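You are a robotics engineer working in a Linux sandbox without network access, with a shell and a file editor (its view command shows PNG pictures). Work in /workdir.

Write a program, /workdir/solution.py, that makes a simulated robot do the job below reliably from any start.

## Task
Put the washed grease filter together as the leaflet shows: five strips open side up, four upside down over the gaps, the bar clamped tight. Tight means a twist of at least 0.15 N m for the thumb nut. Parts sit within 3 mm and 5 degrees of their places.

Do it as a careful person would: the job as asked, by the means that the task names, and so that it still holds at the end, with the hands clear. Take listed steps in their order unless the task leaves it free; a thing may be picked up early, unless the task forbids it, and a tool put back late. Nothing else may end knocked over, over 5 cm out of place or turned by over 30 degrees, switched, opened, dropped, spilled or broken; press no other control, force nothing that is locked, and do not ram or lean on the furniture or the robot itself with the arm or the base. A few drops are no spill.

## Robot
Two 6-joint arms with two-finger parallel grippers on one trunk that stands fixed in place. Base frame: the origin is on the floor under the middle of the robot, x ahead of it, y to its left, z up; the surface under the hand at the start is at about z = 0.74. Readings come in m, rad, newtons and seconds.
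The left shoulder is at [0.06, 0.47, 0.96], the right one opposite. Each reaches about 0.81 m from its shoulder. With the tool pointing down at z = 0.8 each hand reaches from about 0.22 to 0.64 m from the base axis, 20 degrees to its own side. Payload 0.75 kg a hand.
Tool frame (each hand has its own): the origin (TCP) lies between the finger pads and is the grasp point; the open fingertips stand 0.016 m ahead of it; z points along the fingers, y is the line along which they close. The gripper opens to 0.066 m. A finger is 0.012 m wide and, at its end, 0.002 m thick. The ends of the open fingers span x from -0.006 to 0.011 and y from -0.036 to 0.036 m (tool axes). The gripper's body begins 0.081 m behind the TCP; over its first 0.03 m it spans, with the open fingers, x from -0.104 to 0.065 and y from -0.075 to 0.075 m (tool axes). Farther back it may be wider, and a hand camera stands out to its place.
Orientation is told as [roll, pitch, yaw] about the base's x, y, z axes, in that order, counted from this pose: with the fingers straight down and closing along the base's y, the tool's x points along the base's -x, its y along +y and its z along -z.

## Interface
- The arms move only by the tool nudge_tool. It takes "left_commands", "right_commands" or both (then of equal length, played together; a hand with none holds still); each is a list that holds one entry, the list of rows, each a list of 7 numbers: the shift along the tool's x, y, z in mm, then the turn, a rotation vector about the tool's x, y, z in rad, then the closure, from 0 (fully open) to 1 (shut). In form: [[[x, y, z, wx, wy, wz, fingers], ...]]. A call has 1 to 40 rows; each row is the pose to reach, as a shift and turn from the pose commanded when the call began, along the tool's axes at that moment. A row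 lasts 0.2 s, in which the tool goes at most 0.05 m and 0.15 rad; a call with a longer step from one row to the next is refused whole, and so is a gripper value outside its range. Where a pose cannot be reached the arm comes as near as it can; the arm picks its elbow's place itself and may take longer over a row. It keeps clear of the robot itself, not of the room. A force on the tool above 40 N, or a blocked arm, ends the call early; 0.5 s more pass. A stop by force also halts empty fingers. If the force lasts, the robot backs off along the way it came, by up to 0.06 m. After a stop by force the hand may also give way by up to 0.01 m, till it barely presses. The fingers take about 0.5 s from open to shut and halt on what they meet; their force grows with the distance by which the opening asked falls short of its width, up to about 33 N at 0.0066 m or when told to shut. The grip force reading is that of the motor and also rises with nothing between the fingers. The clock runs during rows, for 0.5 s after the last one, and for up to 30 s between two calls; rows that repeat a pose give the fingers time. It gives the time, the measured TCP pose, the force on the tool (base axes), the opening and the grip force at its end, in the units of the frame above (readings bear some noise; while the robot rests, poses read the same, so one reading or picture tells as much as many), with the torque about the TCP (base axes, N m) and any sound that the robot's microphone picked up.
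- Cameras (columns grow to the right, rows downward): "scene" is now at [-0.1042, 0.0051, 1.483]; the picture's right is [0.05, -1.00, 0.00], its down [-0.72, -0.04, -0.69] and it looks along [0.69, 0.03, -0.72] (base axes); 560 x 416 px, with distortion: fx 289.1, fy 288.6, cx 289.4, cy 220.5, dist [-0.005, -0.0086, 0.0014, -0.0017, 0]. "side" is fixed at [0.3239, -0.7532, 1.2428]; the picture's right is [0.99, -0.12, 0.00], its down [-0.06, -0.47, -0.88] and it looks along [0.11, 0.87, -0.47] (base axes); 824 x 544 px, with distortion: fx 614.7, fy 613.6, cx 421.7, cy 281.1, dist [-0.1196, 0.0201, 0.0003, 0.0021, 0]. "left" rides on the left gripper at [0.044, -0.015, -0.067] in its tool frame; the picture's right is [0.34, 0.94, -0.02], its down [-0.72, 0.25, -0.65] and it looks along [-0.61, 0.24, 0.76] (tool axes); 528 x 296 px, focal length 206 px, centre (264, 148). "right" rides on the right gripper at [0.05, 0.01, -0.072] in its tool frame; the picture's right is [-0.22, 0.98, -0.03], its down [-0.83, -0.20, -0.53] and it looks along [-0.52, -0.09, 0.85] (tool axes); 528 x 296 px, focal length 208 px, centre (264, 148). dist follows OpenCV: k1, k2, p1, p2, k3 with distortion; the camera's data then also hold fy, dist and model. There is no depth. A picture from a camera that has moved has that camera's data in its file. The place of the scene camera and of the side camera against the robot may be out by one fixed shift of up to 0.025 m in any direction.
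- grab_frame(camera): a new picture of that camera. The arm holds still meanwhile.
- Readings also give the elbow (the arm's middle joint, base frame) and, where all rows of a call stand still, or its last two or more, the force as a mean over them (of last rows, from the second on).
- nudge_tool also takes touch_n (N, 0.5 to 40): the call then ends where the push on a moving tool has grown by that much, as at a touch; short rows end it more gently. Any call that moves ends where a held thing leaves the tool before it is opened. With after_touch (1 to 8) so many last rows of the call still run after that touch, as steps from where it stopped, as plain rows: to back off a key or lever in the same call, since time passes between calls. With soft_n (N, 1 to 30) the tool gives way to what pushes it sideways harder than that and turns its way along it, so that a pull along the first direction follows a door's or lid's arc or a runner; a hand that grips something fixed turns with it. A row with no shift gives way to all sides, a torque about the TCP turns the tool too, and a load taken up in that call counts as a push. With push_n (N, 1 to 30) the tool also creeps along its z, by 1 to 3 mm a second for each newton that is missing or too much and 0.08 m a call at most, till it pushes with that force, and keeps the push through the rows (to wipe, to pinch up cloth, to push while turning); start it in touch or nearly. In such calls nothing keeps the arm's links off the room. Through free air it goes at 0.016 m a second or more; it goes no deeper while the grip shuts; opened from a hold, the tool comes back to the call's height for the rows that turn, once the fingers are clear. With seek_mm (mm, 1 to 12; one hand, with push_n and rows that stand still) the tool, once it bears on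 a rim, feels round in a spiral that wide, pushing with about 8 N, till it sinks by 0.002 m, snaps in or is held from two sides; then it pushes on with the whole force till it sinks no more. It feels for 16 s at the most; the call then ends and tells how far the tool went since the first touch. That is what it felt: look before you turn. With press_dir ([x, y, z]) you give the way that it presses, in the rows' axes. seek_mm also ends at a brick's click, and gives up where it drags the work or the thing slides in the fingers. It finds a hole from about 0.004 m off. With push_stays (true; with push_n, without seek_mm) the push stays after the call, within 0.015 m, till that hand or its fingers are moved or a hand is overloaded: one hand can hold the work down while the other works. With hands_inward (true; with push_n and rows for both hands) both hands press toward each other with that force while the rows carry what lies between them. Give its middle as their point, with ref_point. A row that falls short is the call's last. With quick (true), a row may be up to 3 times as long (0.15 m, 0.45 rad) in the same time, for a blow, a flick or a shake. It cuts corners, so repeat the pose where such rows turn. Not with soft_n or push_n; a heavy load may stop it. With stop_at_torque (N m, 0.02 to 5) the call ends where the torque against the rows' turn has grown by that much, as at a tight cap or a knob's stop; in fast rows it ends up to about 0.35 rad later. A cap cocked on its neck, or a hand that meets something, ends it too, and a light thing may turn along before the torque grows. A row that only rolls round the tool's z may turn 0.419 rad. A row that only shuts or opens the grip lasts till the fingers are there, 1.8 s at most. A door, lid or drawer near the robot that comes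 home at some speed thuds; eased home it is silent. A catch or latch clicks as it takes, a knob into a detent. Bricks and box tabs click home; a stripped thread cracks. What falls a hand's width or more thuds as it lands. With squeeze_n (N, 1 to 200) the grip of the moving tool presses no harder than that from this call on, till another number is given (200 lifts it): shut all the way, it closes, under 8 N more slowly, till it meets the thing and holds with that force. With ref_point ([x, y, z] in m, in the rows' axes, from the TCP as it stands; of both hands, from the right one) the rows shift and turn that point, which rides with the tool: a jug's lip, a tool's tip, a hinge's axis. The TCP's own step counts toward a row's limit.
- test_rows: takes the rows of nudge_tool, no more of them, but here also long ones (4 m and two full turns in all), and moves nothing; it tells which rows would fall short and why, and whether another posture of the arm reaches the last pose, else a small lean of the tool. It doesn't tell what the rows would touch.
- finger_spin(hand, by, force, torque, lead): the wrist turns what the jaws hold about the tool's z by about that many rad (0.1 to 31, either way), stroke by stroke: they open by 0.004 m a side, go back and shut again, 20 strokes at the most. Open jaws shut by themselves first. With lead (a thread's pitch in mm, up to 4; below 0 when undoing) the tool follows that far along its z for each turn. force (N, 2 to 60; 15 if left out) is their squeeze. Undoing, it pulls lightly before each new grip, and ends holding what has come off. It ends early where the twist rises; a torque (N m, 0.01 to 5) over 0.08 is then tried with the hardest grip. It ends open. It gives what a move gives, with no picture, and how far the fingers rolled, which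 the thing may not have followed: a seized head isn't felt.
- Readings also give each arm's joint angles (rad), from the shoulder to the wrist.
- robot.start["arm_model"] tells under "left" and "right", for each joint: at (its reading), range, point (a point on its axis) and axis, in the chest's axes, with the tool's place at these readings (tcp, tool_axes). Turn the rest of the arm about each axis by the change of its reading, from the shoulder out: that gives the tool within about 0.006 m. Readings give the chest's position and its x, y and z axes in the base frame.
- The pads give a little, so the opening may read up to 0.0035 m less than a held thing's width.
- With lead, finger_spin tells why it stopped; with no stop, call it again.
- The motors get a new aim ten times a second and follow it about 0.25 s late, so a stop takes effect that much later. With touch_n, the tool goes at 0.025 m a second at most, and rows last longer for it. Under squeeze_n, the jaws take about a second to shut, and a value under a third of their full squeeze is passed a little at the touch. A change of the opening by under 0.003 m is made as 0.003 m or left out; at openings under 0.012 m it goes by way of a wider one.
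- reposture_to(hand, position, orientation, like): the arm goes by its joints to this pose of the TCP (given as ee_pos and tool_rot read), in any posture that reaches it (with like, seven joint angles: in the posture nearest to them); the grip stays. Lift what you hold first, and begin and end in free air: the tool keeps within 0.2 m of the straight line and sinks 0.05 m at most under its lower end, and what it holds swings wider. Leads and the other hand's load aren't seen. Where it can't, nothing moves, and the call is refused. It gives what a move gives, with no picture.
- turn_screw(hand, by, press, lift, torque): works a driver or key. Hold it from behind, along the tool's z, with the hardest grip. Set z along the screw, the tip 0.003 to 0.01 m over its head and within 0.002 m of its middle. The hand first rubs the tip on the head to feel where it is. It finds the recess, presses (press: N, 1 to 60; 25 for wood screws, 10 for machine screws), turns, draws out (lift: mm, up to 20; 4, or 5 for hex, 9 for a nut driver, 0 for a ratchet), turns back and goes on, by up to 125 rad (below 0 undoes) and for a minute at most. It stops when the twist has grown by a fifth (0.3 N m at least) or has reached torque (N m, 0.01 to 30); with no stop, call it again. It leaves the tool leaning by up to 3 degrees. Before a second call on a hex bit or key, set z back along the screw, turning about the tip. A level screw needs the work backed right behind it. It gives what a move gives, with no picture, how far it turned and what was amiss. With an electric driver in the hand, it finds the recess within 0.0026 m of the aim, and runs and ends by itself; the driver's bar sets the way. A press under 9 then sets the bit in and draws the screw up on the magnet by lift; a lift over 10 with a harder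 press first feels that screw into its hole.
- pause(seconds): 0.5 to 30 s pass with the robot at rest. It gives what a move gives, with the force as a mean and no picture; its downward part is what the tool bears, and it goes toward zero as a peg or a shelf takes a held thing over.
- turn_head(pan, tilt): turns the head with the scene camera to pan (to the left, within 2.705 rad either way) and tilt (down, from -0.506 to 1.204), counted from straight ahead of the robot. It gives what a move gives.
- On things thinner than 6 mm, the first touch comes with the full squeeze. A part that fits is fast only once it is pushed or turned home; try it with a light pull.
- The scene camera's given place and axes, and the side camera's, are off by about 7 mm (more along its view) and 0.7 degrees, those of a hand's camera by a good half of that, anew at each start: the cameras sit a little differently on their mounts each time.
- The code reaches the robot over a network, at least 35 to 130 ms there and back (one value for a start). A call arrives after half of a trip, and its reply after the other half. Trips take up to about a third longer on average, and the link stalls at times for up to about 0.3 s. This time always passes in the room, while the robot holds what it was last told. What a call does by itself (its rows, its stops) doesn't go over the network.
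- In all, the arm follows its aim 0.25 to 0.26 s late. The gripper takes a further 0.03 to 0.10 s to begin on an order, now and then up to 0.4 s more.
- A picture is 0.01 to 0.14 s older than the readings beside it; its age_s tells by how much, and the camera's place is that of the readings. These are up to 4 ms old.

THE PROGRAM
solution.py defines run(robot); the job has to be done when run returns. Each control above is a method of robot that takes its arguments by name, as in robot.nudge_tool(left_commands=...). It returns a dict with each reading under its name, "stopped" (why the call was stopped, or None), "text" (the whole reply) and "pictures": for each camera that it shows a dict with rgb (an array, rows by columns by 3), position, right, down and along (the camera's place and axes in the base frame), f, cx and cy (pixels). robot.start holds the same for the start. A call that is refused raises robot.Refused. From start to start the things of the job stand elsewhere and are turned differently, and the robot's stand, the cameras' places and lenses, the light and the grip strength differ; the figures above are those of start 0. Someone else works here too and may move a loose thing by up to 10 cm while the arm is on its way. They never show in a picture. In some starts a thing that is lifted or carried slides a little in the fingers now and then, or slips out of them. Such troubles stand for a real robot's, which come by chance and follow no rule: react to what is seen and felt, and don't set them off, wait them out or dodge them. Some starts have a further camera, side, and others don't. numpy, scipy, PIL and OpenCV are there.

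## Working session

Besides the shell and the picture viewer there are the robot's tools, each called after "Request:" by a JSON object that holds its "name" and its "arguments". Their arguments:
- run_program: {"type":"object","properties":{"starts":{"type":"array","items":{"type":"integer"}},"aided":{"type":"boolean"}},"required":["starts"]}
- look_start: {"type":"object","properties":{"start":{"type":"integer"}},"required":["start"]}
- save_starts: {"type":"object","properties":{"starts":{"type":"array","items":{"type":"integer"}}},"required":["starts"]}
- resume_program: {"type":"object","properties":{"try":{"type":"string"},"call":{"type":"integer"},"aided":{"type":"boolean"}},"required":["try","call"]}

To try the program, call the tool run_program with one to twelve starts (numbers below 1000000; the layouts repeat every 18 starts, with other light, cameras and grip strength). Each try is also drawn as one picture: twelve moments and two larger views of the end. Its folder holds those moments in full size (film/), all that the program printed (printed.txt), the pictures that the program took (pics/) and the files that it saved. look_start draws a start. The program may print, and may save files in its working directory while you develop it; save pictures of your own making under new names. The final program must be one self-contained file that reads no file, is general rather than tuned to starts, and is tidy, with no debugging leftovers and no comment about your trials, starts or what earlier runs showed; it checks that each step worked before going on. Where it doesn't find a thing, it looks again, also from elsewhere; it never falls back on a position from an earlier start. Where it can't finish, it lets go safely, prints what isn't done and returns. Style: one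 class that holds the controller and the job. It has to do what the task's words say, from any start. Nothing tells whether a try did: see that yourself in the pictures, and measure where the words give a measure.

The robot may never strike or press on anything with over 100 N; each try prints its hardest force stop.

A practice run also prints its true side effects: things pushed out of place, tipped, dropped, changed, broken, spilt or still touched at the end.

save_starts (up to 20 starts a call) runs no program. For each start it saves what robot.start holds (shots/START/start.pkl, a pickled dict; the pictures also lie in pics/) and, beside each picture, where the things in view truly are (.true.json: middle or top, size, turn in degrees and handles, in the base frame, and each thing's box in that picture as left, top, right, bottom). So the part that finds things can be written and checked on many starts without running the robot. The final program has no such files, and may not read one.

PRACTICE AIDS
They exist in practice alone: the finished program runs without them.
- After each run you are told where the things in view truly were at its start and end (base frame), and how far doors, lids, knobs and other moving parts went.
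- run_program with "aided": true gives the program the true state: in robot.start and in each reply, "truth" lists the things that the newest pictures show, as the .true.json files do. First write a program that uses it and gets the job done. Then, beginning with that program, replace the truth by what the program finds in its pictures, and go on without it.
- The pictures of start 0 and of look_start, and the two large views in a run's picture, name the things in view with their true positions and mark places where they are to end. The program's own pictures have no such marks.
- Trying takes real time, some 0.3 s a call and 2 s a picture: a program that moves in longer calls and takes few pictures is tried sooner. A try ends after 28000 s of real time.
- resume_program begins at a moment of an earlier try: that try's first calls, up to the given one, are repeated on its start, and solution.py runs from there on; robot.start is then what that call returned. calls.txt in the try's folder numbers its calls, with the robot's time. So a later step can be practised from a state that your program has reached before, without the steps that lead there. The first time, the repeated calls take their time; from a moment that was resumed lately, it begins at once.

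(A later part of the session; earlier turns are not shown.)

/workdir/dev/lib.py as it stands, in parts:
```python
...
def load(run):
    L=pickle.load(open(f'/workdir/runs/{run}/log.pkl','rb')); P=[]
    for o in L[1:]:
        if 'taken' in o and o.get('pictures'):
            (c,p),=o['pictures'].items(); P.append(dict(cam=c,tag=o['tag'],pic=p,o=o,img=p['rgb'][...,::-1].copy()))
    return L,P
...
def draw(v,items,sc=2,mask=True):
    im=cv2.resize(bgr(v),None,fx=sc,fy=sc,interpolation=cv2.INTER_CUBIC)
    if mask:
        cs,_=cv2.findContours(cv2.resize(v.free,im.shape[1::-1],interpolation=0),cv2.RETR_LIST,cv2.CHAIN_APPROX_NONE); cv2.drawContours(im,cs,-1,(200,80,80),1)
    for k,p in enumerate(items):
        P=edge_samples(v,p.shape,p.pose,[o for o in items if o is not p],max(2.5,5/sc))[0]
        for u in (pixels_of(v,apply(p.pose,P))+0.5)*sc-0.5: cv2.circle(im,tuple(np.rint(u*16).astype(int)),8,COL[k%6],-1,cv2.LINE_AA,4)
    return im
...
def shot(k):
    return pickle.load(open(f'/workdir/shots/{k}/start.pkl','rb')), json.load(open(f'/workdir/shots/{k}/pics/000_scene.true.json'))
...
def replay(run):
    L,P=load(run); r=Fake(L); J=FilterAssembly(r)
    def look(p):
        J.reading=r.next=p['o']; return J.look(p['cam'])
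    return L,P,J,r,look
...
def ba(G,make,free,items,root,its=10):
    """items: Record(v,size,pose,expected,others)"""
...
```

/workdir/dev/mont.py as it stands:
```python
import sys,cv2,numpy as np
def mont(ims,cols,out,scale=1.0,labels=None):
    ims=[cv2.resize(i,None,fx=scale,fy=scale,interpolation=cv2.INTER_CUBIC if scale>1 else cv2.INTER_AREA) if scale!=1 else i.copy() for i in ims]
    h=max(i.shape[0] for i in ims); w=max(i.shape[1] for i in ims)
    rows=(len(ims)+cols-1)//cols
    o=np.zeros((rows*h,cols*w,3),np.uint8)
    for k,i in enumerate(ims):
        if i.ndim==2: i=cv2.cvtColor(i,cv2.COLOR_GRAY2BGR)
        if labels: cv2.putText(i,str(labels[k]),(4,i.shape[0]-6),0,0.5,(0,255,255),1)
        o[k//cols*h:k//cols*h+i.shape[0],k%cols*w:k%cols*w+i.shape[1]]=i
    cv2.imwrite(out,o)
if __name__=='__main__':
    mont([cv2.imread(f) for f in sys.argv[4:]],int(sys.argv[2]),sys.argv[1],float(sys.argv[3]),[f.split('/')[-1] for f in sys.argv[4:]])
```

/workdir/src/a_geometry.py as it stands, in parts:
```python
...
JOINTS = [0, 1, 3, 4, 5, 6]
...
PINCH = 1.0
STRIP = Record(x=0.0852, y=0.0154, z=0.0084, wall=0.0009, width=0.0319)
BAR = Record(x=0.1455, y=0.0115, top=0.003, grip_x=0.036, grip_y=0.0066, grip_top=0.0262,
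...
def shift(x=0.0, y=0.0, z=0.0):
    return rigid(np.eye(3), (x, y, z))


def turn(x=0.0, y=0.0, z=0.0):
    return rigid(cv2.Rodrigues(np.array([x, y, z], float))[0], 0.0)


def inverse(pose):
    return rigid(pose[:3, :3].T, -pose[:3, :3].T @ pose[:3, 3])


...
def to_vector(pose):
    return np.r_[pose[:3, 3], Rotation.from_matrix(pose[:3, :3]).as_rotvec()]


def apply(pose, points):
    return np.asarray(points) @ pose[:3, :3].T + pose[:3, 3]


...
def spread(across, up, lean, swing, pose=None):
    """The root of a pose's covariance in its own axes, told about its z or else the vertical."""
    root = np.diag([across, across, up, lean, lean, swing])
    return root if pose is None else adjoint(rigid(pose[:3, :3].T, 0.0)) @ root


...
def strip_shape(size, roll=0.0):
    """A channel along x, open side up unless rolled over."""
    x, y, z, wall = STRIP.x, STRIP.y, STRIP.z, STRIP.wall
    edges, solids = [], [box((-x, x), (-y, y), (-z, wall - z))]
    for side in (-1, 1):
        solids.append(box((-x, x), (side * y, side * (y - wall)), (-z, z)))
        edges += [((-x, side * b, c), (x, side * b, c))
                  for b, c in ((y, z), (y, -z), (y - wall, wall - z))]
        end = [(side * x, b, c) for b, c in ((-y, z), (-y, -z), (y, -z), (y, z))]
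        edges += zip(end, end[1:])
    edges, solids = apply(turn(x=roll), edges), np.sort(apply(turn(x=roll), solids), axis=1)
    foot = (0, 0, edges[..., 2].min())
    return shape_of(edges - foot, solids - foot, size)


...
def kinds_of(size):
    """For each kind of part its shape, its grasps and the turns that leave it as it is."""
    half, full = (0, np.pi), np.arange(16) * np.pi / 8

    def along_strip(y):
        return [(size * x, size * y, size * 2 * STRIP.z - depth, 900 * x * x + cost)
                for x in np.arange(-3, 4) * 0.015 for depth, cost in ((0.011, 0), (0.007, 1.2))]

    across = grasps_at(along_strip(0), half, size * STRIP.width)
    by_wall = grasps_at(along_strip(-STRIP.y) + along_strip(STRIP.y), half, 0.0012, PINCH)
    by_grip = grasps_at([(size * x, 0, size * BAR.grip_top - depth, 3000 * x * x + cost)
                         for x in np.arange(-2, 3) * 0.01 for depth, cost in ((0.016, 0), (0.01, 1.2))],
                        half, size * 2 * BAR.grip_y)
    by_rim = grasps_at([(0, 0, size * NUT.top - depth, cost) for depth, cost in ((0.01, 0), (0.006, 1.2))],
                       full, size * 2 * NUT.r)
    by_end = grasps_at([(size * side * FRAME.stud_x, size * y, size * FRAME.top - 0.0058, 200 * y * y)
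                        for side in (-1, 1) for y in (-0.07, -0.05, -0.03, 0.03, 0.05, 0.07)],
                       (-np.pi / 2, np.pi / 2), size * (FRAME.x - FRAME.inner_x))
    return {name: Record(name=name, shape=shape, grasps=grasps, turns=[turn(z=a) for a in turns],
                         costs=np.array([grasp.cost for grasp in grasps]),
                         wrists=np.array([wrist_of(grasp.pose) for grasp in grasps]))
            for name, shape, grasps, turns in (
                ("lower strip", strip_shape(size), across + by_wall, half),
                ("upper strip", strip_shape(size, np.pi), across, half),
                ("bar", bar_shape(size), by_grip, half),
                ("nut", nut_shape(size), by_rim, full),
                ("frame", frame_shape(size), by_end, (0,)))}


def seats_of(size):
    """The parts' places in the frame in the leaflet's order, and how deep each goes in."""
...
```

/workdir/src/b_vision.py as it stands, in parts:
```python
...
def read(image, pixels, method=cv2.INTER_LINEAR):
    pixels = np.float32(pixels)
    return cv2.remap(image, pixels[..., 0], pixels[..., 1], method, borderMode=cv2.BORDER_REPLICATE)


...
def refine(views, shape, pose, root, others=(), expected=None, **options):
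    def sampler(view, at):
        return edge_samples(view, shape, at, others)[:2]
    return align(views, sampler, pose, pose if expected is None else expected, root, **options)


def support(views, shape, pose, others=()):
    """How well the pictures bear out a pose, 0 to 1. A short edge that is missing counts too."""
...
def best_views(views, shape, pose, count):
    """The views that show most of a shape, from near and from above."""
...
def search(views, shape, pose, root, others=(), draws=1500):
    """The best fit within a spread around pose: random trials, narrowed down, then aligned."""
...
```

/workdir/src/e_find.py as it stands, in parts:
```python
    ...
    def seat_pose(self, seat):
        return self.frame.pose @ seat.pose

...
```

Request:
{"name": "run_program", "arguments": {"starts": [0,2], "aided": true}}

```text
start 0: the program ran to its end; ended at 207 s after 131 calls; force stops 0; side effects: filter frame is still touched; picture: runs/010_start0/film.png
truly, at the start (base frame, m): filter frame middle [0.458, 0.046, 0.774], turned -82.0 degrees; baffle strip middle [0.463, 0.223, 0.76], turned -84.0 degrees; baffle strip middle [0.455, 0.276, 0.76], turned 96.0 degrees; baffle strip middle [0.466, 0.328, 0.76], turned 89.0 degrees; baffle strip middle [0.549, 0.415, 0.76], turned -161.0 degrees; baffle strip middle [0.473, 0.478, 0.757], turned -27.0 degrees; baffle strip middle [0.452, -0.143, 0.76], turned 91.0 degrees; baffle strip middle [0.451, -0.199, 0.76], turned 93.0 degrees; baffle strip middle [0.453, -0.247, 0.76], turned 91.0 degrees; baffle strip middle [0.463, -0.304, 0.76], turned 100.0 degrees; clamp bar middle [0.34, 0.198, 0.764], turned 80.0 degrees; thumb nut middle [0.305, 0.308, 0.76], turned 159.0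 degrees; thumb nut middle [0.289, -0.217, 0.76], turned 142.0 degrees; filter parts board middle [0.43, 0.05, 0.746], turned -91.0 degrees; leaflet middle [0.741, 0.104, 0.873], turned -82.0 degrees
truly, at the end (base frame, m): filter frame middle [0.462, 0.15, 0.774], turned -86.0 degrees; baffle strip middle [0.47, 0.297, 0.76], turned -86.0 degrees; baffle strip middle [0.459, 0.325, 0.76], turned 94.0 degrees; baffle strip middle [0.468, 0.354, 0.76], turned 94.0 degrees; baffle strip middle [0.549, 0.415, 0.76], turned -161.0 degrees; baffle strip middle [0.459, 0.203, 0.774], turned -79.0 degrees; baffle strip middle [0.452, -0.143, 0.76], turned 91.0 degrees; baffle strip middle [0.451, -0.199, 0.76], turned 93.0 degrees; baffle strip middle [0.453, -0.247, 0.76], turned 91.0 degrees; baffle strip middle [0.463, -0.304, 0.76], turned 100.0 degrees; clamp bar middle [0.34, 0.198, 0.764], turned 80.0 degrees; thumb nut middle [0.305, 0.308, 0.76], turned 159.0 degrees; thumb nut middle [0.289, -0.217, 0.76], turned 142.0 degrees; filter parts board middle [0.43, 0.05, 0.746], turned -91.0 degrees; leaflet middle [0.741, 0.104, 0.873], turned -82.0 degrees
0.7] tilt 1/0
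   n 0.82 err [ 0.8 -2.  -0.2] tilt 2/0
   l 0.81 err [ 0.   0.  -0.9] tilt 1/0
   l 0.80 err [-0.4  0.4  0.4] tilt 1/0
   u 0.80 err [ 0.3 -1.7 -2.9] tilt 5/180
   b 0.80 err [-0.2  0.3  0.9] tilt 1/0
   n 0.79 err [-0.1 -0.2 -0.8] tilt 0/0
   l 0.79 err [ 0.  -0.1  0.3] tilt 7/7
   u 0.75 err [ 0.4 -0.4 -2.8] tilt 1/180
   u 0.72 err [ 1.2 -0.9 -2.9] tilt 1/180
MOVE lower strip left cost 0.0 lean 0.00 [0. 0. 4.] seat 45 call 103
SHORT ['right hand out of reach, approached as far as the arm can: row 5 (row 5: the arm is stretched; short by 0.005 m and 0.017 rad)']
   before err [ 0.  -0.1  0.3] tilt 7/7 proof 0.84 119 err [ 0.6 -0.4  1.1] tilt 7/7
   settle 2 [ 0.9 -0.3 -0.5]
   down [-0.2  0.3 -0.1]
   gap 27.6 of 28.7 32.8
   frame 0.73 0.72 347 [0.2 0.6 0.1 0.7 0.3 0.5]
   hold 0.78 135 [ 1.8 -0.6  0.2 11.2 -0.2  1. ] corr [ 0.1 -0.1 -0. ] err [-0.6 -0.5  1.1] tilt 0/0
SHORT ['left hand out of reach, approached as far as the arm can: row 3 (row 3: the arm would meet the other arm; short by 0.008 m and 0.017 rad)']
SHORT ['left hand out of reach, approached as far as the arm can: row 3 (row 3: the arm would meet the other arm; short by 0.004 m and 0.0 rad)']
SHORT ['left hand out of reach, approached as far as the arm can: row 3 (row 3: the arm would meet the other arm; short by 0.007 m and 0.017 rad)']
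   settle 8 [ 4.8 -0.5  8.2  4.8 -0.7 10.4]
   in [ 3.6 -1.8 13.1] [-4.7, 6.9, 11.2]
SHORT ['left hand out of reach, approached as far as the arm can: row 3 (row 3: the arm would meet the other arm; short by 0.009 m and 0.0 rad)']
   frame 0.71 0.69 474 [-0.6 -0.3  0.2  1.7  0.2  1.8]
   seated 0.71 [  1.    0.4   4.9 -27.5   4.3  -6.7] err [-5.2 -0.3 -7.4] tilt 2/9
MOVE lower strip left cost 0.2 lean -0.14 [0. 0. 4.] seat 0 call 129
SHORT ['right hand out of reach, approached as far as the arm can: row 1 (row 1: the arm is stretched; short by 0.019 m and 0.14 rad)']
   before err [  4.3 104.5  -0.9] tilt 1/0 proof 0.33 123 err [  3.5 112.5   0.1] tilt 1/0
Traceback (most recent call last):
  File "solution.py", line 1301, in run
    main(r)
    ~~~~^^^
  File "solution.py", line 1327, in main
    J.fit(m)
    ~~~~~^^^
  File "solution.py", line 1276, in fit
    self.close_on(hand, part, move.grasp)
    ~~~~~~~~~~~~~^^^^^^^^^^^^^^^^^^^^^^^^
  File "solution.py", line 1203, in close_on
    raise Setback(f"a {part.kind.name} isn't where it was")
<run_path>.Setback: a lower strip isn't where it was

calls 132 pics 47 real 174 cpu 34 robot 207

start 2: the program ran to its end; ended at 347 s after 216 calls; force stops 0; side effects: the hand isn't clear of filter frame; picture: runs/010_start2/film.png
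truly, at the start (base frame, m): filter frame middle [0.475, 0.09, 0.769], turned -86.0 degrees; baffle strip middle [0.439, 0.268, 0.754], turned -90.0 degrees; baffle strip middle [0.298, 0.388, 0.754], turned 159.0 degrees; baffle strip middle [0.432, 0.354, 0.754], turned -80.0 degrees; baffle strip middle [0.44, 0.413, 0.754], turned 93.0 degrees; baffle strip middle [0.468, 0.488, 0.754], turned -72.0 degrees; baffle strip middle [0.479, -0.077, 0.754], turned -83.0 degrees; baffle strip middle [0.488, -0.142, 0.754], turned -86.0 degrees; baffle strip middle [0.487, -0.202, 0.754], turned -80.0 degrees; baffle strip middle [0.495, -0.261, 0.754], turned -84.0 degrees; clamp bar middle [0.349, 0.023, 0.759], turned -82.0 degrees; thumb nut middle [0.569, 0.279, 0.754], turned -172.0 degrees; thumb nut middle [0.379, -0.191, 0.754], turned 55.0 degrees; filter parts board middle [0.43, 0.087, 0.74], turned -87.0 degrees
truly, at the end (base frame, m): filter frame middle [0.474, 0.089, 0.769], turned -86.0 degrees; baffle strip middle [0.471, 0.139, 0.757], turned -86.0 degrees; baffle strip middle [0.48, -0.01, 0.757], turned 94.0 degrees; baffle strip middle [0.474, 0.09, 0.757], turned -86.0 degrees; baffle strip middle [0.467, 0.188, 0.757], turned 94.0 degrees; baffle strip middle [0.477, 0.04, 0.757], turned -86.0 degrees; baffle strip middle [0.479, -0.077, 0.754], turned -83.0 degrees; baffle strip middle [0.488, -0.142, 0.754], turned -86.0 degrees; baffle strip middle [0.487, -0.202, 0.754], turned -80.0 degrees; baffle strip middle [0.495, -0.261, 0.754], turned -84.0 degrees; clamp bar middle [0.349, 0.023, 0.759], turned -82.0 degrees; thumb nut middle [0.569, 0.279, 0.754], turned -172.0 degrees; thumb nut middle [0.379, -0.191, 0.754], turned 55.0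 degrees; filter parts board middle [0.43, 0.087, 0.74], turned -87.0 degrees; leaflet middle [0.741, 0.161, 0.867], turned -78.0 degrees
 -0.3 -0.4] [-1.6, 1.3, 3.0]
   frame 0.71 0.62 546 [ 0.3  0.5  0.  -0.6 -1.3  3.1]
   seated 0.82 [ 1.2  0.6  2.8 13.8  7.3 -5.5] err [-1.2 -0.5  1.4] tilt 1/0
MOVE lower strip left cost 0.3 lean 0.14 [0. 0. 6.] seat -49 call 144
   before err [-3.5  0.  -0.6] tilt 1/0 proof 0.90 145 err [-3.8  0.9  0.9] tilt 1/0
   settle 2 [ 0.1 -0.3  1.7]
   down [-1.2 -0.2  1. ]
   gap 30.6 of 31.5 28.1
   frame 0.68 0.58 346 [-0.7 -0.4 -0.4 -0.6  0.1 -1.2]
   hold 0.72 208 [ -0.2  -0.2   1.8 -43.9  21.2   1.2] corr [-0.5 -0.2  0.1] err [-0.4  1.2 -0.9] tilt 2/1
   settle 8 [-1.1  0.4 -1.9 -1.1  0.7 -1.5]
   in [-0.1 -0.   3.6] [0.2, 1.2, 5.4]
   frame 0.69 0.59 450 [-0.  -0.2 -0.3 -1.3 -1.6  3.2]
   seated 0.79 [  1.3  -0.3   1.7 -10.8  11.4  -0.6] err [-1.1  0.8  0.3] tilt 1/0
MOVE lower strip left cost 1.1 lean 0.00 [  0. -15.   6.] seat 99 call 171
   before err [-3.1 -0.  -1.8] tilt 3/0 proof 0.87 139 err [-3.3  2.  -3.3] tilt 3/0
   settle 2 [ 0.5 -0.2  1.1]
   down [-0.9 -0.9  0.3]
   gap 1.3 of 1.2 28.0
   frame 0.70 0.55 299 [ 0.5  0.6  0.  -0.4 -0.7 -3. ]
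   hold 0.72 144 [ -0.6  -0.4   0.9   1.7 -19.6   5.2] corr [ 0.1 -0.  -0.1] err [-0.5  0.5 -2.6] tilt 1/0
   settle 1 [-0.3 -0.4 -0.4 -0.4 -0.3 -0.7]
   in [-0.2 -0.5  0.3] [0.2, -1.4, 4.3]
   frame 0.70 0.58 344 [ 0.2 -0.3 -0.4 -0.9  0.3 -2.1]
   seated 0.80 [  0.4   0.9   1.4  17.5 -27.4  16. ] err [ 0.7 -1.1 -0. ] tilt 2/0
MOVE lower strip left cost 1.9 lean 0.28 [-15.  15.   6.] seat -99 call 190
   before err [-3.3 -2.  -1.5] tilt 2/0 proof 0.93 143 err [-2.  -2.5 -3.3] tilt 2/0
   settle 2 [ 0.8 -0.6 -0.5]
   down [ 1.  -0.2  0.3]
   gap 1.2 of 1.2 27.8
   frame 0.65 0.51 234 [-0.7 -0.3 -0.4  0.7 -1.4  1.8]
   hold 0.66 171 [-0.2 -0.1 -2.4 50.1 -5.9 15.7] corr [-0.3 -0.2  0.1] err [-1.3 -1.4 -0.7] tilt 4/1
   settle 8 [-0.7 -0.8  0.  -0.7 -0.4  0.5]
   in [-1.1 -1.   1.1] [-6.4, 8.4, 6.0]
   frame 0.67 0.49 324 [-0.5  0.7 -0.9 -1.  -1.1  4.5]
Traceback (most recent call last):
  File "solution.py", line 1301, in run
    main(r)
    ~~~~^^^
  File "solution.py", line 1327, in main
    J.fit(m)
    ~~~~~^^^
  File "solution.py", line 1279, in fit
    self.inspect(hand, seat, part)
    ~~~~~~~~~~~~^^^^^^^^^^^^^^^^^^
  File "solution.py", line 1264, in inspect
    self.track_frame(views)
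    ~~~~~~~~~~~~~~~~^^^^^^^
  File "solution.py", line 1049, in track_frame
    raise Setback("the frame isn't where it was")
<run_path>.Setback: the frame isn't where it was

calls 217 pics 66 real 291 cpu 38 robot 346
```

View /workdir/runs/010_start2/film.png

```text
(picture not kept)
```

View /workdir/runs/010_start0/film.png

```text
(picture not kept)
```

```bash
cd /workdir && head -50 runs/010_start2/printed.txt; echo; head -12 runs/010_start0/printed.txt; tail -32 runs/010_start0/calls.txt | cut -c1-200
```

```text
[0.74 0.72 0.71 0.73 0.74 0.74 0.75 0.75 0.73 0.69 0.72 0.73 0.71 0.71 0.75 0.75 0.75 0.74]
misfit [0.4 0.3 0.5 0.5 0.6 0.5 0.3 0.5 0.5 0.6 0.6 1.2 0.5 0.6 0.8 0.3 0.5 0.7] size 0.9887658291012226
   frame 0.71 0.64 1359 [0.1 0.2 0.3 0.5 1.  1.7]
stock
   l 0.84 err [-2.  -0.7 -1.8] tilt 3/0
   l 0.82 err [-0.1  0.  -1.2] tilt 1/0
   l 0.80 err [ 0.2 -0.5 -2.6] tilt 0/0
   l 0.80 err [-2.9  0.1 -0.6] tilt 1/0
   l 0.77 err [-2.5 -0.9 -1.5] tilt 2/0
   n 0.71 err [-0.7  1.2 -1.5] tilt 1/0
   u 0.70 err [ 0.3  0.  -1.7] tilt 4/180
   b 0.69 err [-0.   0.4  0.9] tilt 0/0
   u 0.69 err [-2.3 -0.3 -3.2] tilt 1/180
   u 0.68 err [-1.  -0.1 -3.3] tilt 3/180
   n 0.66 err [-0.8  0.8 -1.9] tilt 4/0
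   u 0.66 err [-0.5  1.5 -1.4] tilt 0/180
MOVE lower strip left cost 0.0 lean 0.00 [0. 0. 6.] seat 49 call 96
   before err [-0.1  0.  -1.2] tilt 1/0 proof 0.85 169 err [-0.3 -0.5 -2.2] tilt 0/0
   settle 2 [0.6 0.2 0.2]
   down [-0.6 -1.1 -1.3]
   gap 30.6 of 31.5 28.2
   frame 0.71 0.66 401 [-0.1 -0.1  0.1  0.3 -0.1 -0.9]
   hold 0.65 223 [ 1.7 -0.8  0.6 12.7 -9.   4.6] corr [ 0.2 -0.  -0. ] err [-0.9 -0.5 -2.3] tilt 1/0
   settle 5 [0.5 0.2 0.7 0.5 0.1 0.5]
   in [-0.3 -0.9  0.1] [-1.7, 1.6, 3.7]
   frame 0.70 0.63 505 [ 0.3 -0.1  0.   0.5 -0.  -0.4]
   seated 0.83 [ 1.2  0.7  2.2  7.4 -3.4 -0.3] err [-1.4 -0.4  0.9] tilt 0/0
MOVE lower strip left cost 0.0 lean 0.00 [0. 0. 6.] seat 0 call 118
   before err [ 0.1 -0.7 -2.6] tilt 0/0 proof 0.88 131 err [ 0.  -0.5 -4.1] tilt 2/0
   settle 2 [ 0.8 -0.6  0.8]
   down [-0.3 -0.2  0.6]
   gap 30.7 of 31.5 28.0
   frame 0.71 0.64 426 [-0.4  0.2  0.  -0.1 -2.  -2.1]
   hold 0.67 223 [  2.1  -0.6  -1.1  15.3 -16.3   3.1] corr [-0.1 -0.1 -0.1] err [-0.2 -0.6 -2.7] tilt 1/1
   settle 8 [0.4 0.2 0.7 0.3 0.4 1.3]
   in [-1.4 -0.3 -0.4] [-1.6, 1.3, 3.0]
   frame 0.71 0.62 546 [ 0.3  0.5  0.  -0.6 -1.3  3.1]
   seated 0.82 [ 1.2  0.6  2.8 13.8  7.3 -5.5] err [-1.2 -0.5  1.4] tilt 1/0
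MOVE lower strip left cost 0.3 lean 0.14 [0. 0. 6.] seat -49 call 144
   before err [-3.5  0.  -0.6] tilt 1/0 proof 0.90 145 err [-3.8  0.9  0.9] tilt 1/0
   settle 2 [ 0.1 -0.3  1.7]
   down [-1.2 -0.2  1. ]
   gap 30.6 of 31.5 28.1
   frame 0.68 0.58 346 [-0.7 -0.4 -0.4 -0.6  0.1 -1.2]
   hold 0.72 208 [ -0.2  -0.2   1.8 -43.9  21.2   1.2] corr [-0.5 -0.2  0.1] err [-0.4  1.2 -0.9] tilt 2/1
   settle 8 [-1.1  0.4 -1.9 -1.1  0.7 -1.5]
   in [-0.1 -0.   3.6] [0.2, 1.2, 5.4]
   frame 0.69 0.59 450 [-0.  -0.2 -0.3 -1.3 -1.6  3.2]
   seated 0.79 [  1.3  -0.3   1.7 -10.8  11.4  -0.6] err [-1.1  0.8  0.3] tilt 1/0
MOVE lower strip left cost 1.1 lean 0.00 [  0. -15.   6.] seat 99 call 171

SHORT ['right hand out of reach, approached as far as the arm can: row 8 (row 8: joint 6 at its end (1 is at the shoulder); short by 0.001 m and 0.105 rad)']
SHORT ['right hand out of reach, approached as far as the arm can: row 1 (row 1: joint 6 at its end (1 is at the shoulder); short by 0.001 m and 0.14 rad)']
SHORT ['right hand out of reach, approached as far as the arm can: row 1 (row 1: joint 6 at its end (1 is at the shoulder); short by 0.004 m and 0.122 rad)']
SHORT ['right hand out of reach, approached as far as the arm can: row 2 (row 2: joint 5 at its end (1 is at the shoulder); short by 0.002 m and 0.07 rad)']
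[0.76 0.72 0.71 0.76 0.75 0.75 0.76 0.75 0.75 0.73 0.71 0.71 0.73 0.7  0.73 0.73 0.75 0.  ]
misfit [ 0.6  0.2  0.6  0.6  0.4  0.4  0.3  0.5  0.4  0.7  0.9  0.2  0.7  0.5  1.2  0.4  0.7 -1. ] size 0.8981194261585463
SHORT ['right hand out of reach, approached as far as the arm can: row 4 (row 4: joint 5 at its end (1 is at the shoulder); short by 0.01 m and 0.017 rad)']
SHORT ['right hand out of reach, approached as far as the arm can: row 1 (row 1: joint 5 at its end (1 is at the shoulder); short by 0.03 m and 0.052 rad)']
SHORT ['right hand out of reach, approached as far as the arm can: row 1 (row 1: joint 5 at its end (1 is at the shoulder); short by 0.008 m and 0.105 rad)']
SHORT ['right hand out of reach, approached as far as the arm can: row 1 (row 1: joint 5 at its end (1 is at the shoulder); short by 0.032 m and 0.122 rad)']
SHORT ['right hand out of reach, approached as far as the arm can: row 1 (row 1: joint 5 at its end (1 is at the shoulder); short by 0.012 m and 0.122 rad)']
SHORT ['right hand out of reach, approached as far as the arm can: row 1 (row 1: joint 5 at its end (1 is at the shoulder); short by 0.003 m and 0.017 rad)']
100 144.4 s nudge_tool
101 146.3 s nudge_tool
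102 146.4 s grab_frame
103 168.9 s nudge_tool
104 172.3 s nudge_tool
105 172.4 s grab_frame
106 173.7 s nudge_tool
107 174.9 s nudge_tool
108 176.2 s nudge_tool
109 177.6 s nudge_tool
110 178.8 s nudge_tool
111 183.5 s nudge_tool
112 185.5 s nudge_tool
113 185.6 s grab_frame
114 185.7 s grab_frame
115 187.1 s nudge_tool
116 188.3 s nudge_tool
117 189.6 s nudge_tool
118 190.8 s nudge_tool
119 192.0 s nudge_tool
120 193.4 s nudge_tool
121 194.7 s nudge_tool
122 195.9 s nudge_tool
123 198.1 s nudge_tool
124 200.2 s nudge_tool
125 201.4 s nudge_tool
126 202.7 s nudge_tool
127 202.8 s grab_frame
128 202.9 s grab_frame
129 204.1 s nudge_tool
130 206.9 s nudge_tool
131 207.0 s grab_frame
```

```bash
cd /workdir && export OMP_NUM_THREADS=1 && cat > dev/t8.py <<'E'
from lib import *
L,P=load('010_start0')
print(np.array(L[0]['arm_model']['right']['range']).T)
for i,o in enumerate(L[:70]):
    if o.get('call')=='nudge_tool' and 'right_commands' in o['kw']: print(i,len(o['kw']['right_commands'][0]),np.array(o['right_joint angles'])[JOINTS],np.array(o['right_ee_pos']),'short' in o['text'])
o=[o for o in L if 'short' in o['text']][0]; print(o['text']); print(o.keys())
E
python3 dev/t8.py
```

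```text
[[-3.05 -1.82  0.    0.03 -3.05 -1.83 -3.05]
 [ 3.05  1.22  0.    3.11  3.05  2.2   3.05]]
30 17 [0.61 0.28 1.64 0.47 0.84 0.55] [ 0.43 -0.13  0.96] False
32 4 [0.53 0.64 1.18 0.5  1.21 0.79] [ 0.49 -0.12  0.92] False
34 8 [ 0.89  0.58  0.87 -0.02  1.47  0.86] [ 0.41 -0.04  1.02] False
36 6 [ 1.14  0.59  1.24 -0.51  1.08  1.13] [ 0.37 -0.    0.92] False
38 9 [ 0.62  0.23  1.68  0.39  0.82 -0.8 ] [ 0.43 -0.14  0.96] False
40 5 [ 0.84  0.67  0.98  0.01  1.26 -0.83] [ 0.45 -0.04  0.94] False
42 14 [ 1.16  0.78  0.91 -0.49  1.29 -1.81] [0.38 0.03 0.92] False
44 7 [ 0.85  0.43  1.37  0.01  0.95 -2.8 ] [ 0.42 -0.06  0.95] False
46 20 [ 0.75  0.92  0.52  0.3   1.89 -3.03] [ 0.41 -0.06  0.95] False
47 20 [ 0.81  0.94  0.51  0.14  2.02 -3.06] [ 0.39 -0.08  0.94] True
48 20 [ 0.81  0.94  0.5   0.14  2.03 -3.06] [ 0.39 -0.08  0.94] True
49 20 [ 0.81  0.96  0.46  0.14  2.05 -3.06] [ 0.39 -0.08  0.94] True
50 4 [ 0.76  0.86  0.69  0.28  1.88 -2.85] [ 0.39 -0.08  0.93] False
52 20 [ 0.74  1.04  0.34  0.4   2.19 -2.73] [ 0.39 -0.09  0.95] True
53 20 [ 0.49  0.52  1.22  0.32  1.89 -0.58] [ 0.39 -0.23  0.97] False
54 9 [0.42 0.48 1.28 0.31 1.9  0.33] [ 0.39 -0.26  0.98] False
55 20 [0.56 0.95 0.61 0.59 2.19 0.6 ] [ 0.4  -0.14  0.95] True
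t: 71.4
left_ee_pos: [0.2603, 0.5497, 1.05]
left_tool_rot: [0.004, 0.002, -0.002]
left_contact_force: [0.7, -0.8, -1.6]
left_wrist_torque: [-0.01, -0.03, 0.1]
left_finger_gap: 0.066
left_grasp_force: 0.0
left_joint angles: [-0.375, -0.475, 0.0, 2.059, -0.003, 1.559, -0.379]
left_elbow: [-0.018, 0.439, 1.254]
right_ee_pos: [0.3944, -0.0834, 0.9399]
right_tool_rot: [-0.114, -0.332, -2.36]
right_contact_force: [-11.1, -12.4, -2.2]
right_wrist_torque: [0.04, -0.04, -0.11]
right_finger_gap: 0.066
right_grasp_force: 0.2
right_joint angles: [0.81, 0.937, 0.0, 0.506, 0.136, 2.023, -3.056]
right_elbow: [0.2511, -0.269, 1.0903]
right hand out of reach, approached as far as the arm can: row 8 (row 8: joint 6 at its end (1 is at the shoulder); short by 0.001 m and 0.105 rad)
right joints allow a turn about the tool's z of: [6.109, 0.0]
chest position: [-0.0001, -0.0, 0.9602]
chest axes: [[1.0, 0.0, 0.0], [0.0, 1.0, 0.0], [0.0, 0.0, 1.0]]
head pan, tilt: [0.099, 0.901]
dict_keys(['stopped', 'text', 't', 'left_ee_pos', 'left_tool_rot', 'left_contact_force', 'left_wrist_torque', 'left_finger_gap', 'left_grasp_force', 'left_joint angles', 'left_elbow', 'right_ee_pos', 'right_tool_rot', 'right_contact_force', 'right_wrist_torque', 'right_finger_gap', 'right_grasp_force', 'right_joint angles', 'right_elbow', 'right hand out of reach, approached as far as the arm can', "right joints allow a turn about the tool's z of", 'chest position', 'chest axes', 'head pan, tilt', 'truth', 'pictures', 'tag', 'call', 'kw'])
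```

```bash
cd /workdir && export OMP_NUM_THREADS=1 && cat >> dev/lib.py <<'E'
def recal(run):
    L,P,J,r,look=replay(run); J.arms,J.size,J.frame,J.level=pickle.load(open(f'/workdir/runs/{run}/cal.pkl','rb'))
    J.kinds,J.seats=kinds_of(J.size),seats_of(J.size); J.frame.kind=J.kinds['frame']; J.frame.shape=J.frame.kind.shape
    for p in P: p['i']=[k for k,o in enumerate(L) if o is p['o']][0]
    return L,P,J,r,look
E
cat > dev/t8.py <<'E'
from lib import *
L,P,J,r,look=recal('010_start2')
print([(p['i'],p['cam'][0]) for p in P[38:]])
k=J.kinds['lower strip']
items=[J.frame]+[Record(shape=k.shape,pose=J.seat_pose(s)) for s in J.seats[:5]]
ims=[]
for p in P[-4:]:
    v=look(p); ims.append(draw(v,items if p in [] or p['i']>212 else [],2))
cv2.imwrite('v/a.png',np.vstack([np.hstack(ims[:2]),np.hstack(ims[2:])]))
E
python3 dev/t8.py
```

```text
[(91, 'r'), (93, 'r'), (95, 'r'), (98, 'l'), (105, 'l'), (106, 'r'), (116, 'l'), (117, 'r'), (120, 'l'), (128, 'l'), (129, 'r'), (142, 'l'), (143, 'r'), (147, 'l'), (155, 'l'), (156, 'r'), (169, 'l'), (170, 'r'), (174, 'l'), (181, 'l'), (182, 'r'), (188, 'l'), (189, 'r'), (193, 'l'), (201, 'l'), (202, 'r'), (215, 'l'), (216, 'r')]
```

View /workdir/v/a.png

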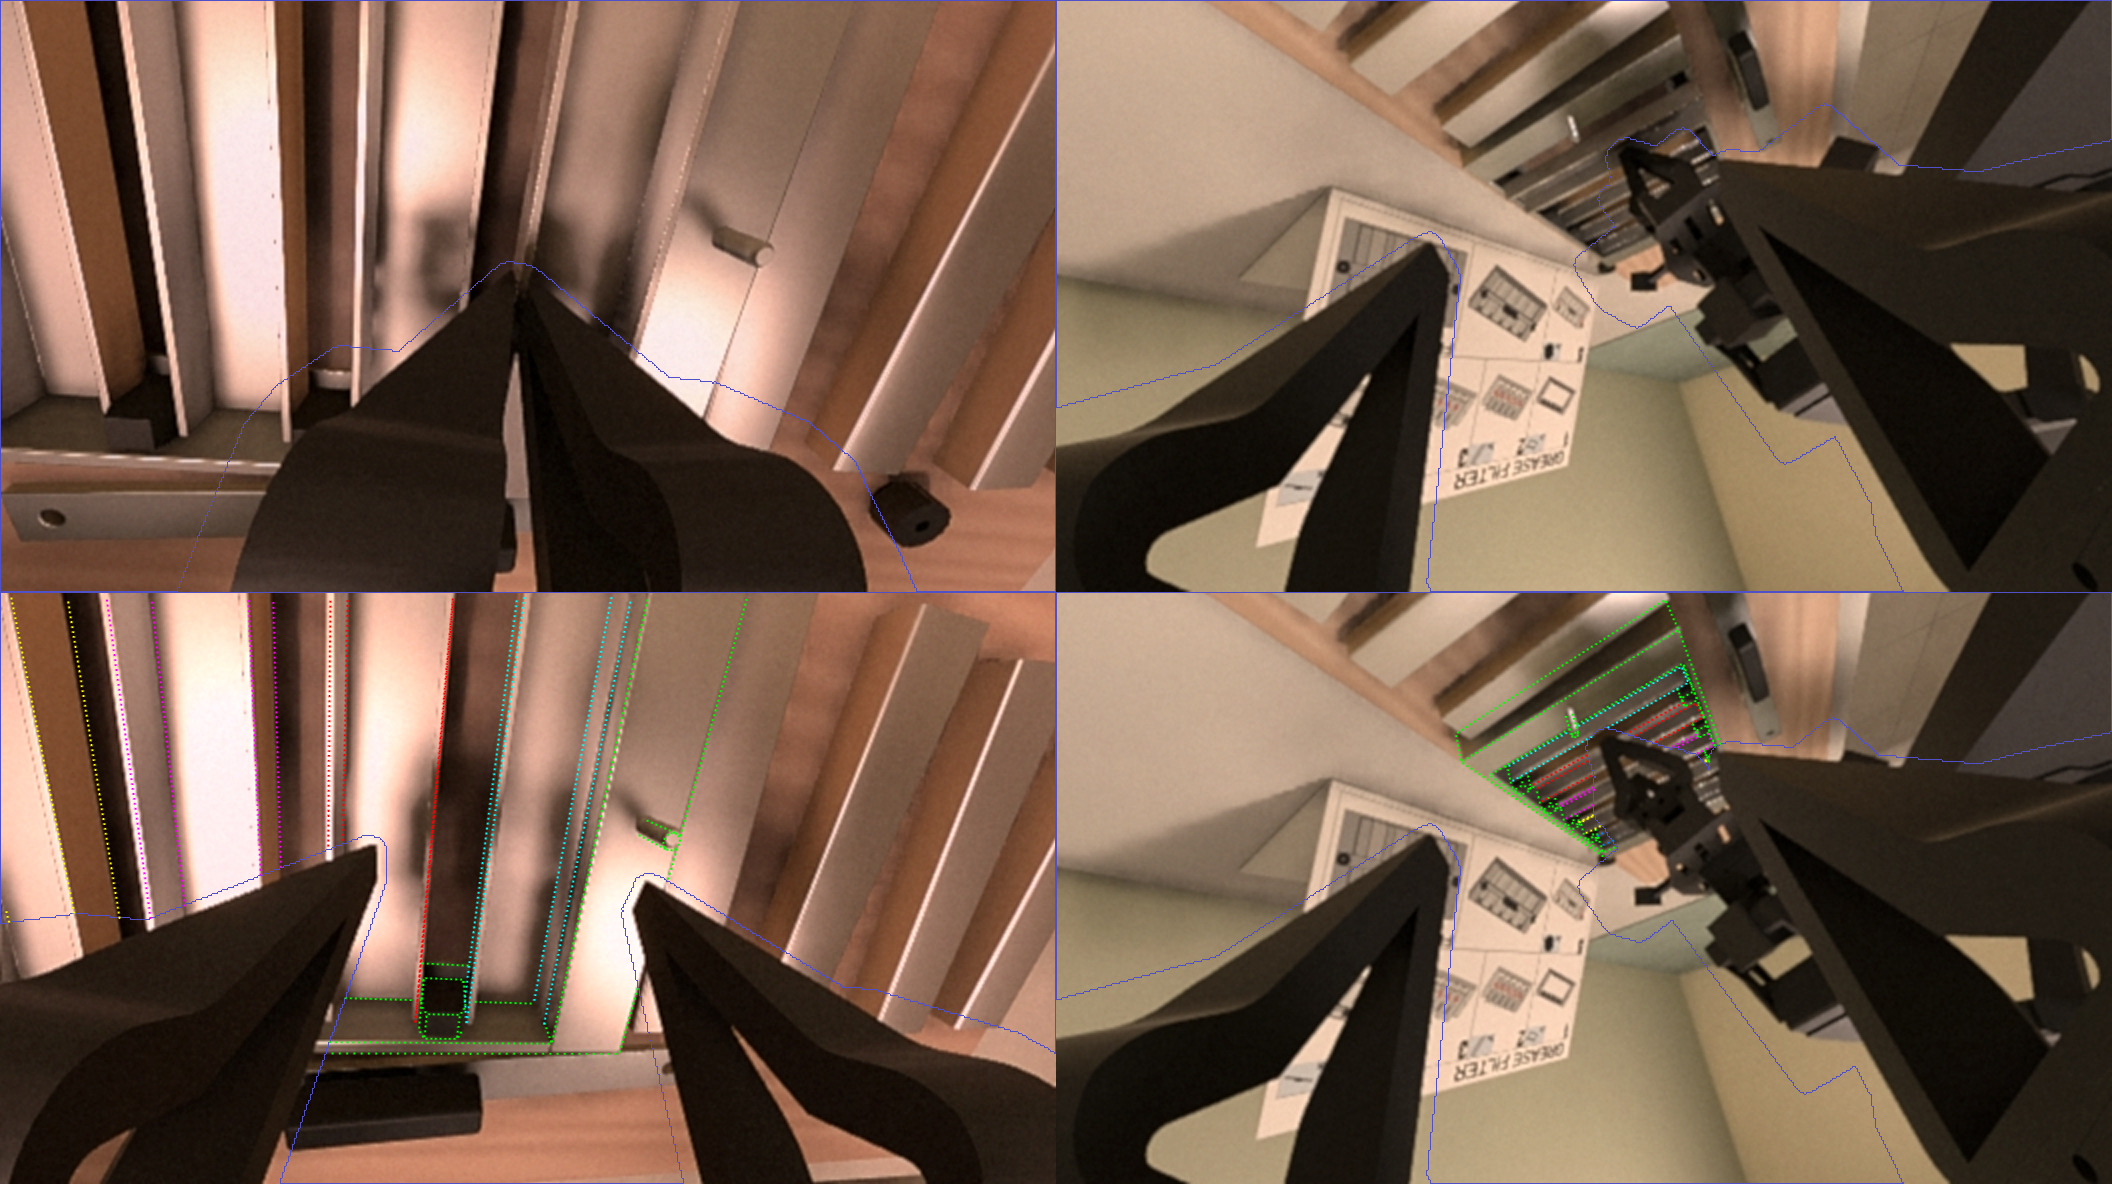

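```bash
cd /workdir && export OMP_NUM_THREADS=1 && cat > dev/t8.py <<'E'
from lib import *
ims=[]
for run,idx in (('010_start2',(98,105,116)),('010_start0',(105,))):
  L,P,J,r,look=recal(run)
  for p in P:
    if p['i'] in idx:
        v=look(p); ims.append(draw(v,[],3,False)[:700,300:1300])
cv2.imwrite('v/a.png',np.vstack([np.hstack(ims[:2]),np.hstack(ims[2:])]))
E
python3 dev/t8.py
```

```text
(no output)
```

View /workdir/v/a.png

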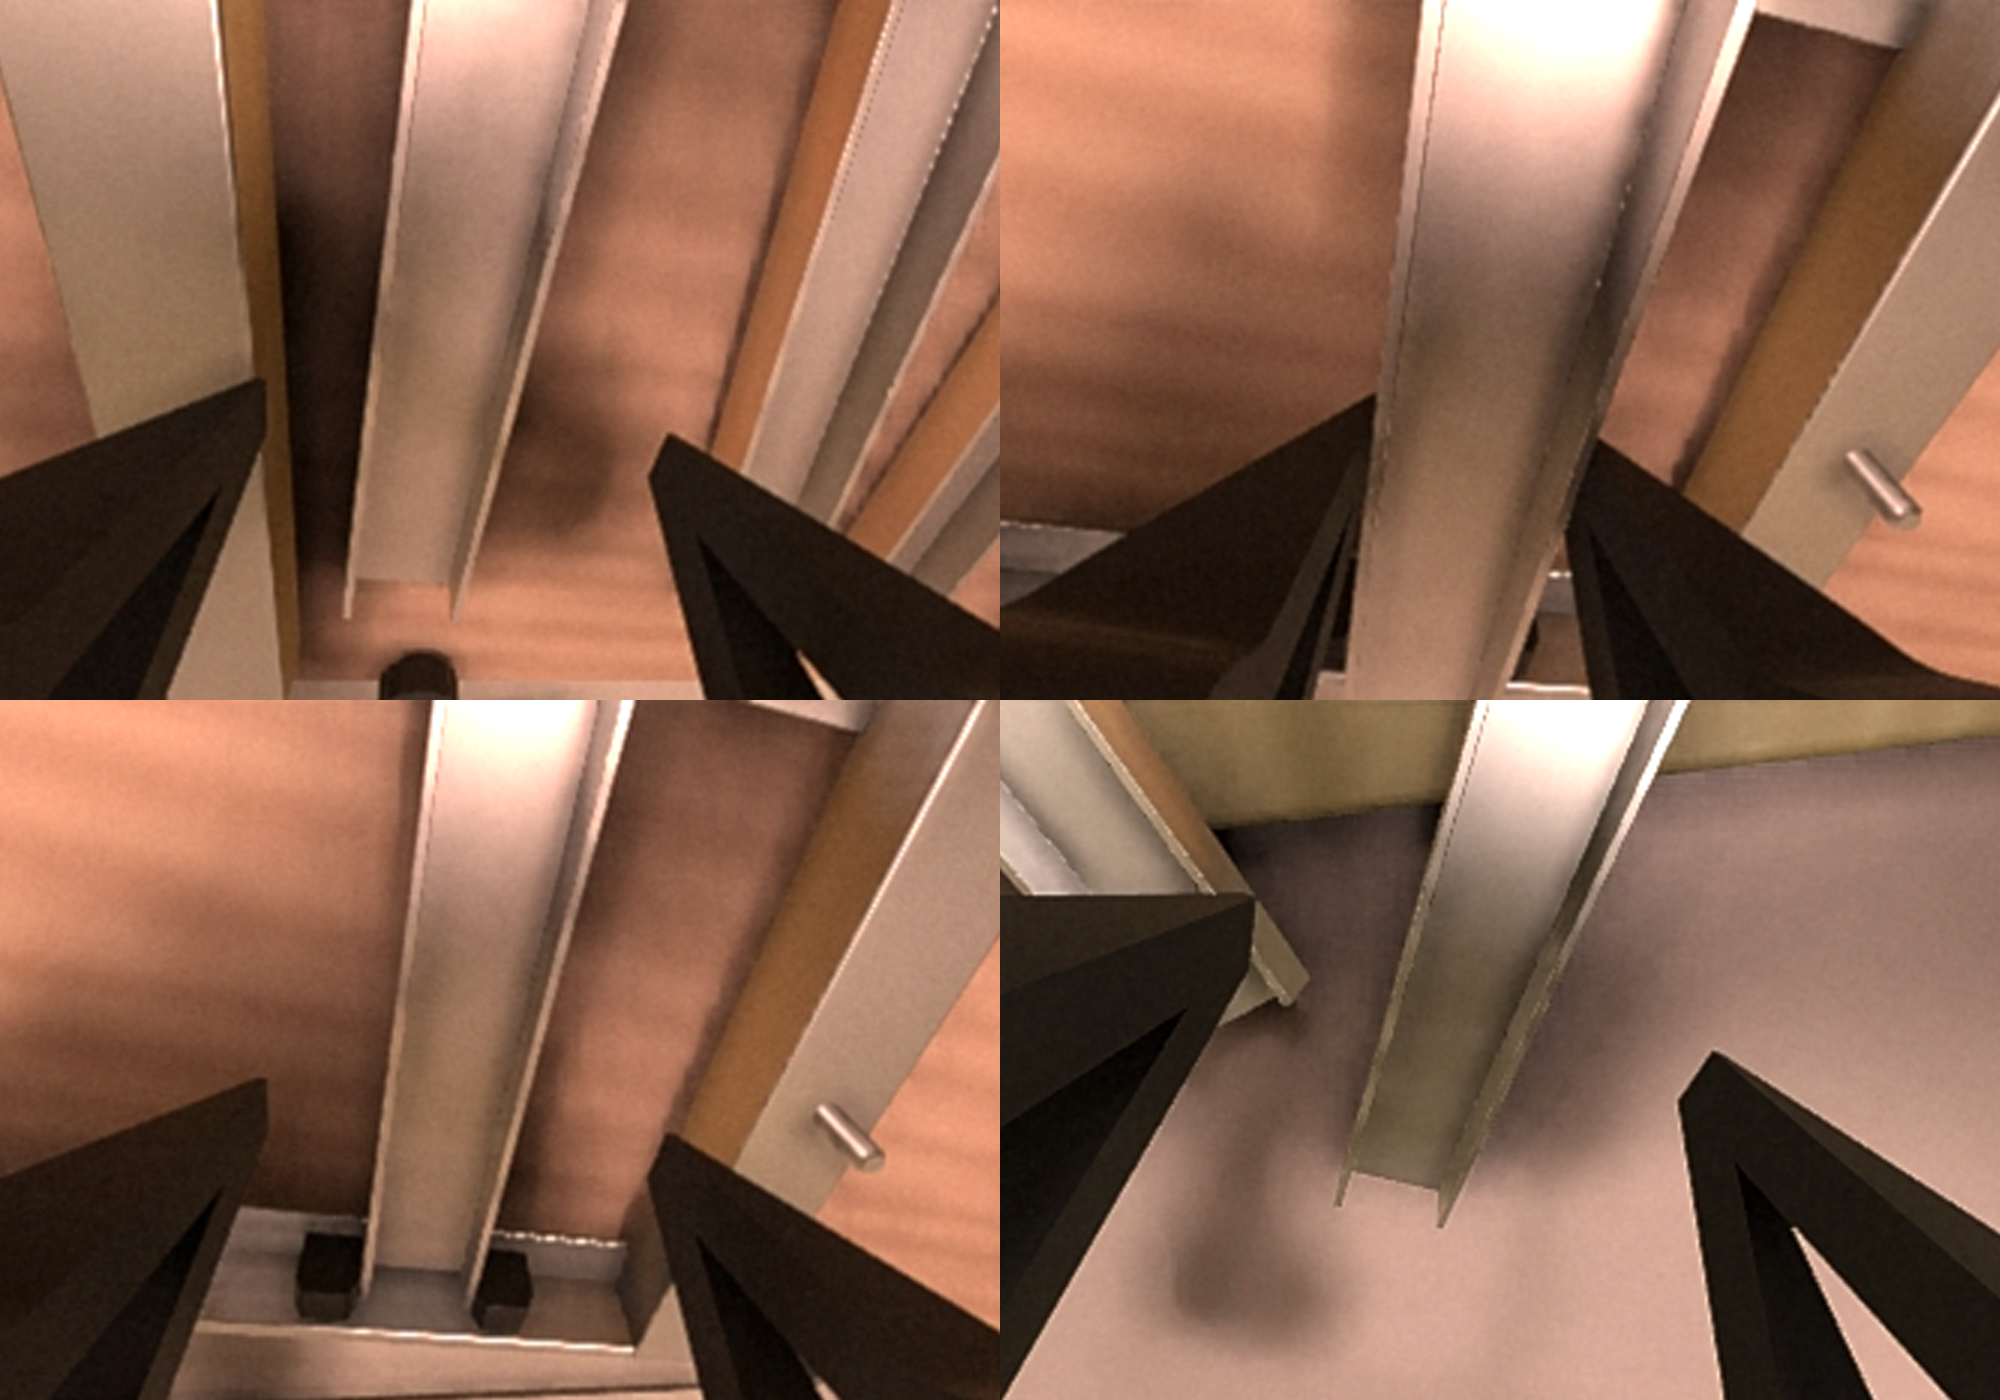

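```bash
cd /workdir && export OMP_NUM_THREADS=1 && python3 - <<'E'
import re
s=open('src/a_geometry.py').read()
old=s[s.index('        edges += [((-x, side * b, c), (x, side * b, c))'):s.index('    edges, solids = apply(turn(x=roll)')]
new='''        edges += [((-x, side * b, c), (x, side * b, c))
                  for b, c in ((y, z), (y - wall, z), (y, -z), (y - wall, wall - z))]
        end = [(side * x, b, c) for b, c in ((-y, z), (-y, -z), (y, -z), (y, z))]
        if roll == 0:
            end = [(a, b - np.sign(b) * wall, max(c, wall - z)) for a, b, c in end]
        edges += zip(end, end[1:])
'''
s=s.replace(old,new).replace("STRIP = Record(x=0.0852, y=0.0154, z=0.0084, wall=0.0009, width=0.0319)","STRIP = Record(x=0.085, y=0.016, z=0.0085, wall=0.0015)").replace("size * STRIP.width","size * 2 * STRIP.y")
open('src/a_geometry.py','w').write(s)
E
cat > dev/t8.py <<'E'
from lib import *
for roll in (0,np.pi):
 for run in ('010_start2','010_start0'):
  items=[]
  L,P,J,r,look=recal(run)
  S,tr=shot(int(run.split('start')[1])); tr=tr['things']
  V=[look(p) for p in P if p['cam']!='scene' and 8<p['i']<(100 if '2' in run[-1] else 106)]
  for t in tr:
    if t['name']=='baffle strip' and t['tilt']==(180 if roll else 0):
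        sh=strip_shape(J.size,roll); T=shift(*t['centre'][:2],J.level)@turn(z=np.radians(t['yaw']+90))
        near=best_views(V,sh,T,6); f=search(near,sh,T,spread(.003,1e-5,1e-4,.02))
        g=refine(near,sh,f.pose,spread(.003,.003,.03,.02))
        print(run,'%.2f %.2f'%(support(near,sh,f.pose),support(near,sh,g.pose)),to_vector(inverse(f.pose)@g.pose)*1000)
        items+=[Record(v=v,size=J.size,pose=f.pose,expected=f.pose,others=[]) for v in near]
  print(J.level,tr[0]['foot_top_z'],J.size,tr[0]['size'][0]/.2924)
  STRIP.__dict__.update(x=0.085, y=0.016, z=0.0085, wall=0.0015)
  ba(STRIP,lambda s:strip_shape(s,roll),['x','y','z','wall'],items,spread(.0005,1e-5,1e-4,.003),6)
  STRIP.__dict__.update(x=0.085, y=0.016, z=0.0085, wall=0.0015)
E
python3 dev/t8.py
```

```text
010_start2 0.81 0.83 [  0.04   0.1   -1.5  -12.09 -10.86  -0.14]
010_start2 0.73 0.75 [  0.12  -1.22  -2.49 -22.82  -7.72  -0.34]
010_start2 0.78 0.78 [-0.05  0.85 -1.24 26.13 -6.04 -1.57]
010_start2 0.78 0.78 [-0.04 -0.19 -0.24 -6.72 -0.3   0.05]
010_start2 0.78 0.78 [ -0.     0.33  -1.09  -1.78 -10.51  -1.65]
0.7463840119285269 [0.745, 0.793] 0.9887658291012226 0.9917920656634747Traceback (most recent call last):
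  File "/workdir/dev/t8.py", line 17, in <module>
    ba(STRIP,lambda s:strip_shape(s,roll),['x','y','z','wall'],items,spread(.0005,1e-5,1e-4,.003),6)
    ~~^^^^^^^^^^^^^^^^^^^^^^^^^^^^^^^^^^^^^^^^^^^^^^^^^^^^^^^^^^^^^^^^^^^^^^^^^^^^^^^^^^^^^^^^^^^^^^
  File "/workdir/dev/lib.py", line 61, in ba
    P,D=edge_samples(e.v,sh,e.pose,e.others,3); u,n=edge_normals(e.v,e.pose,P,D); off,st=edge_peaks(e.v,u,n,np.ceil(2.5*w+1))
    ^^^
ValueError: too many values to unpack (expected 2)
```

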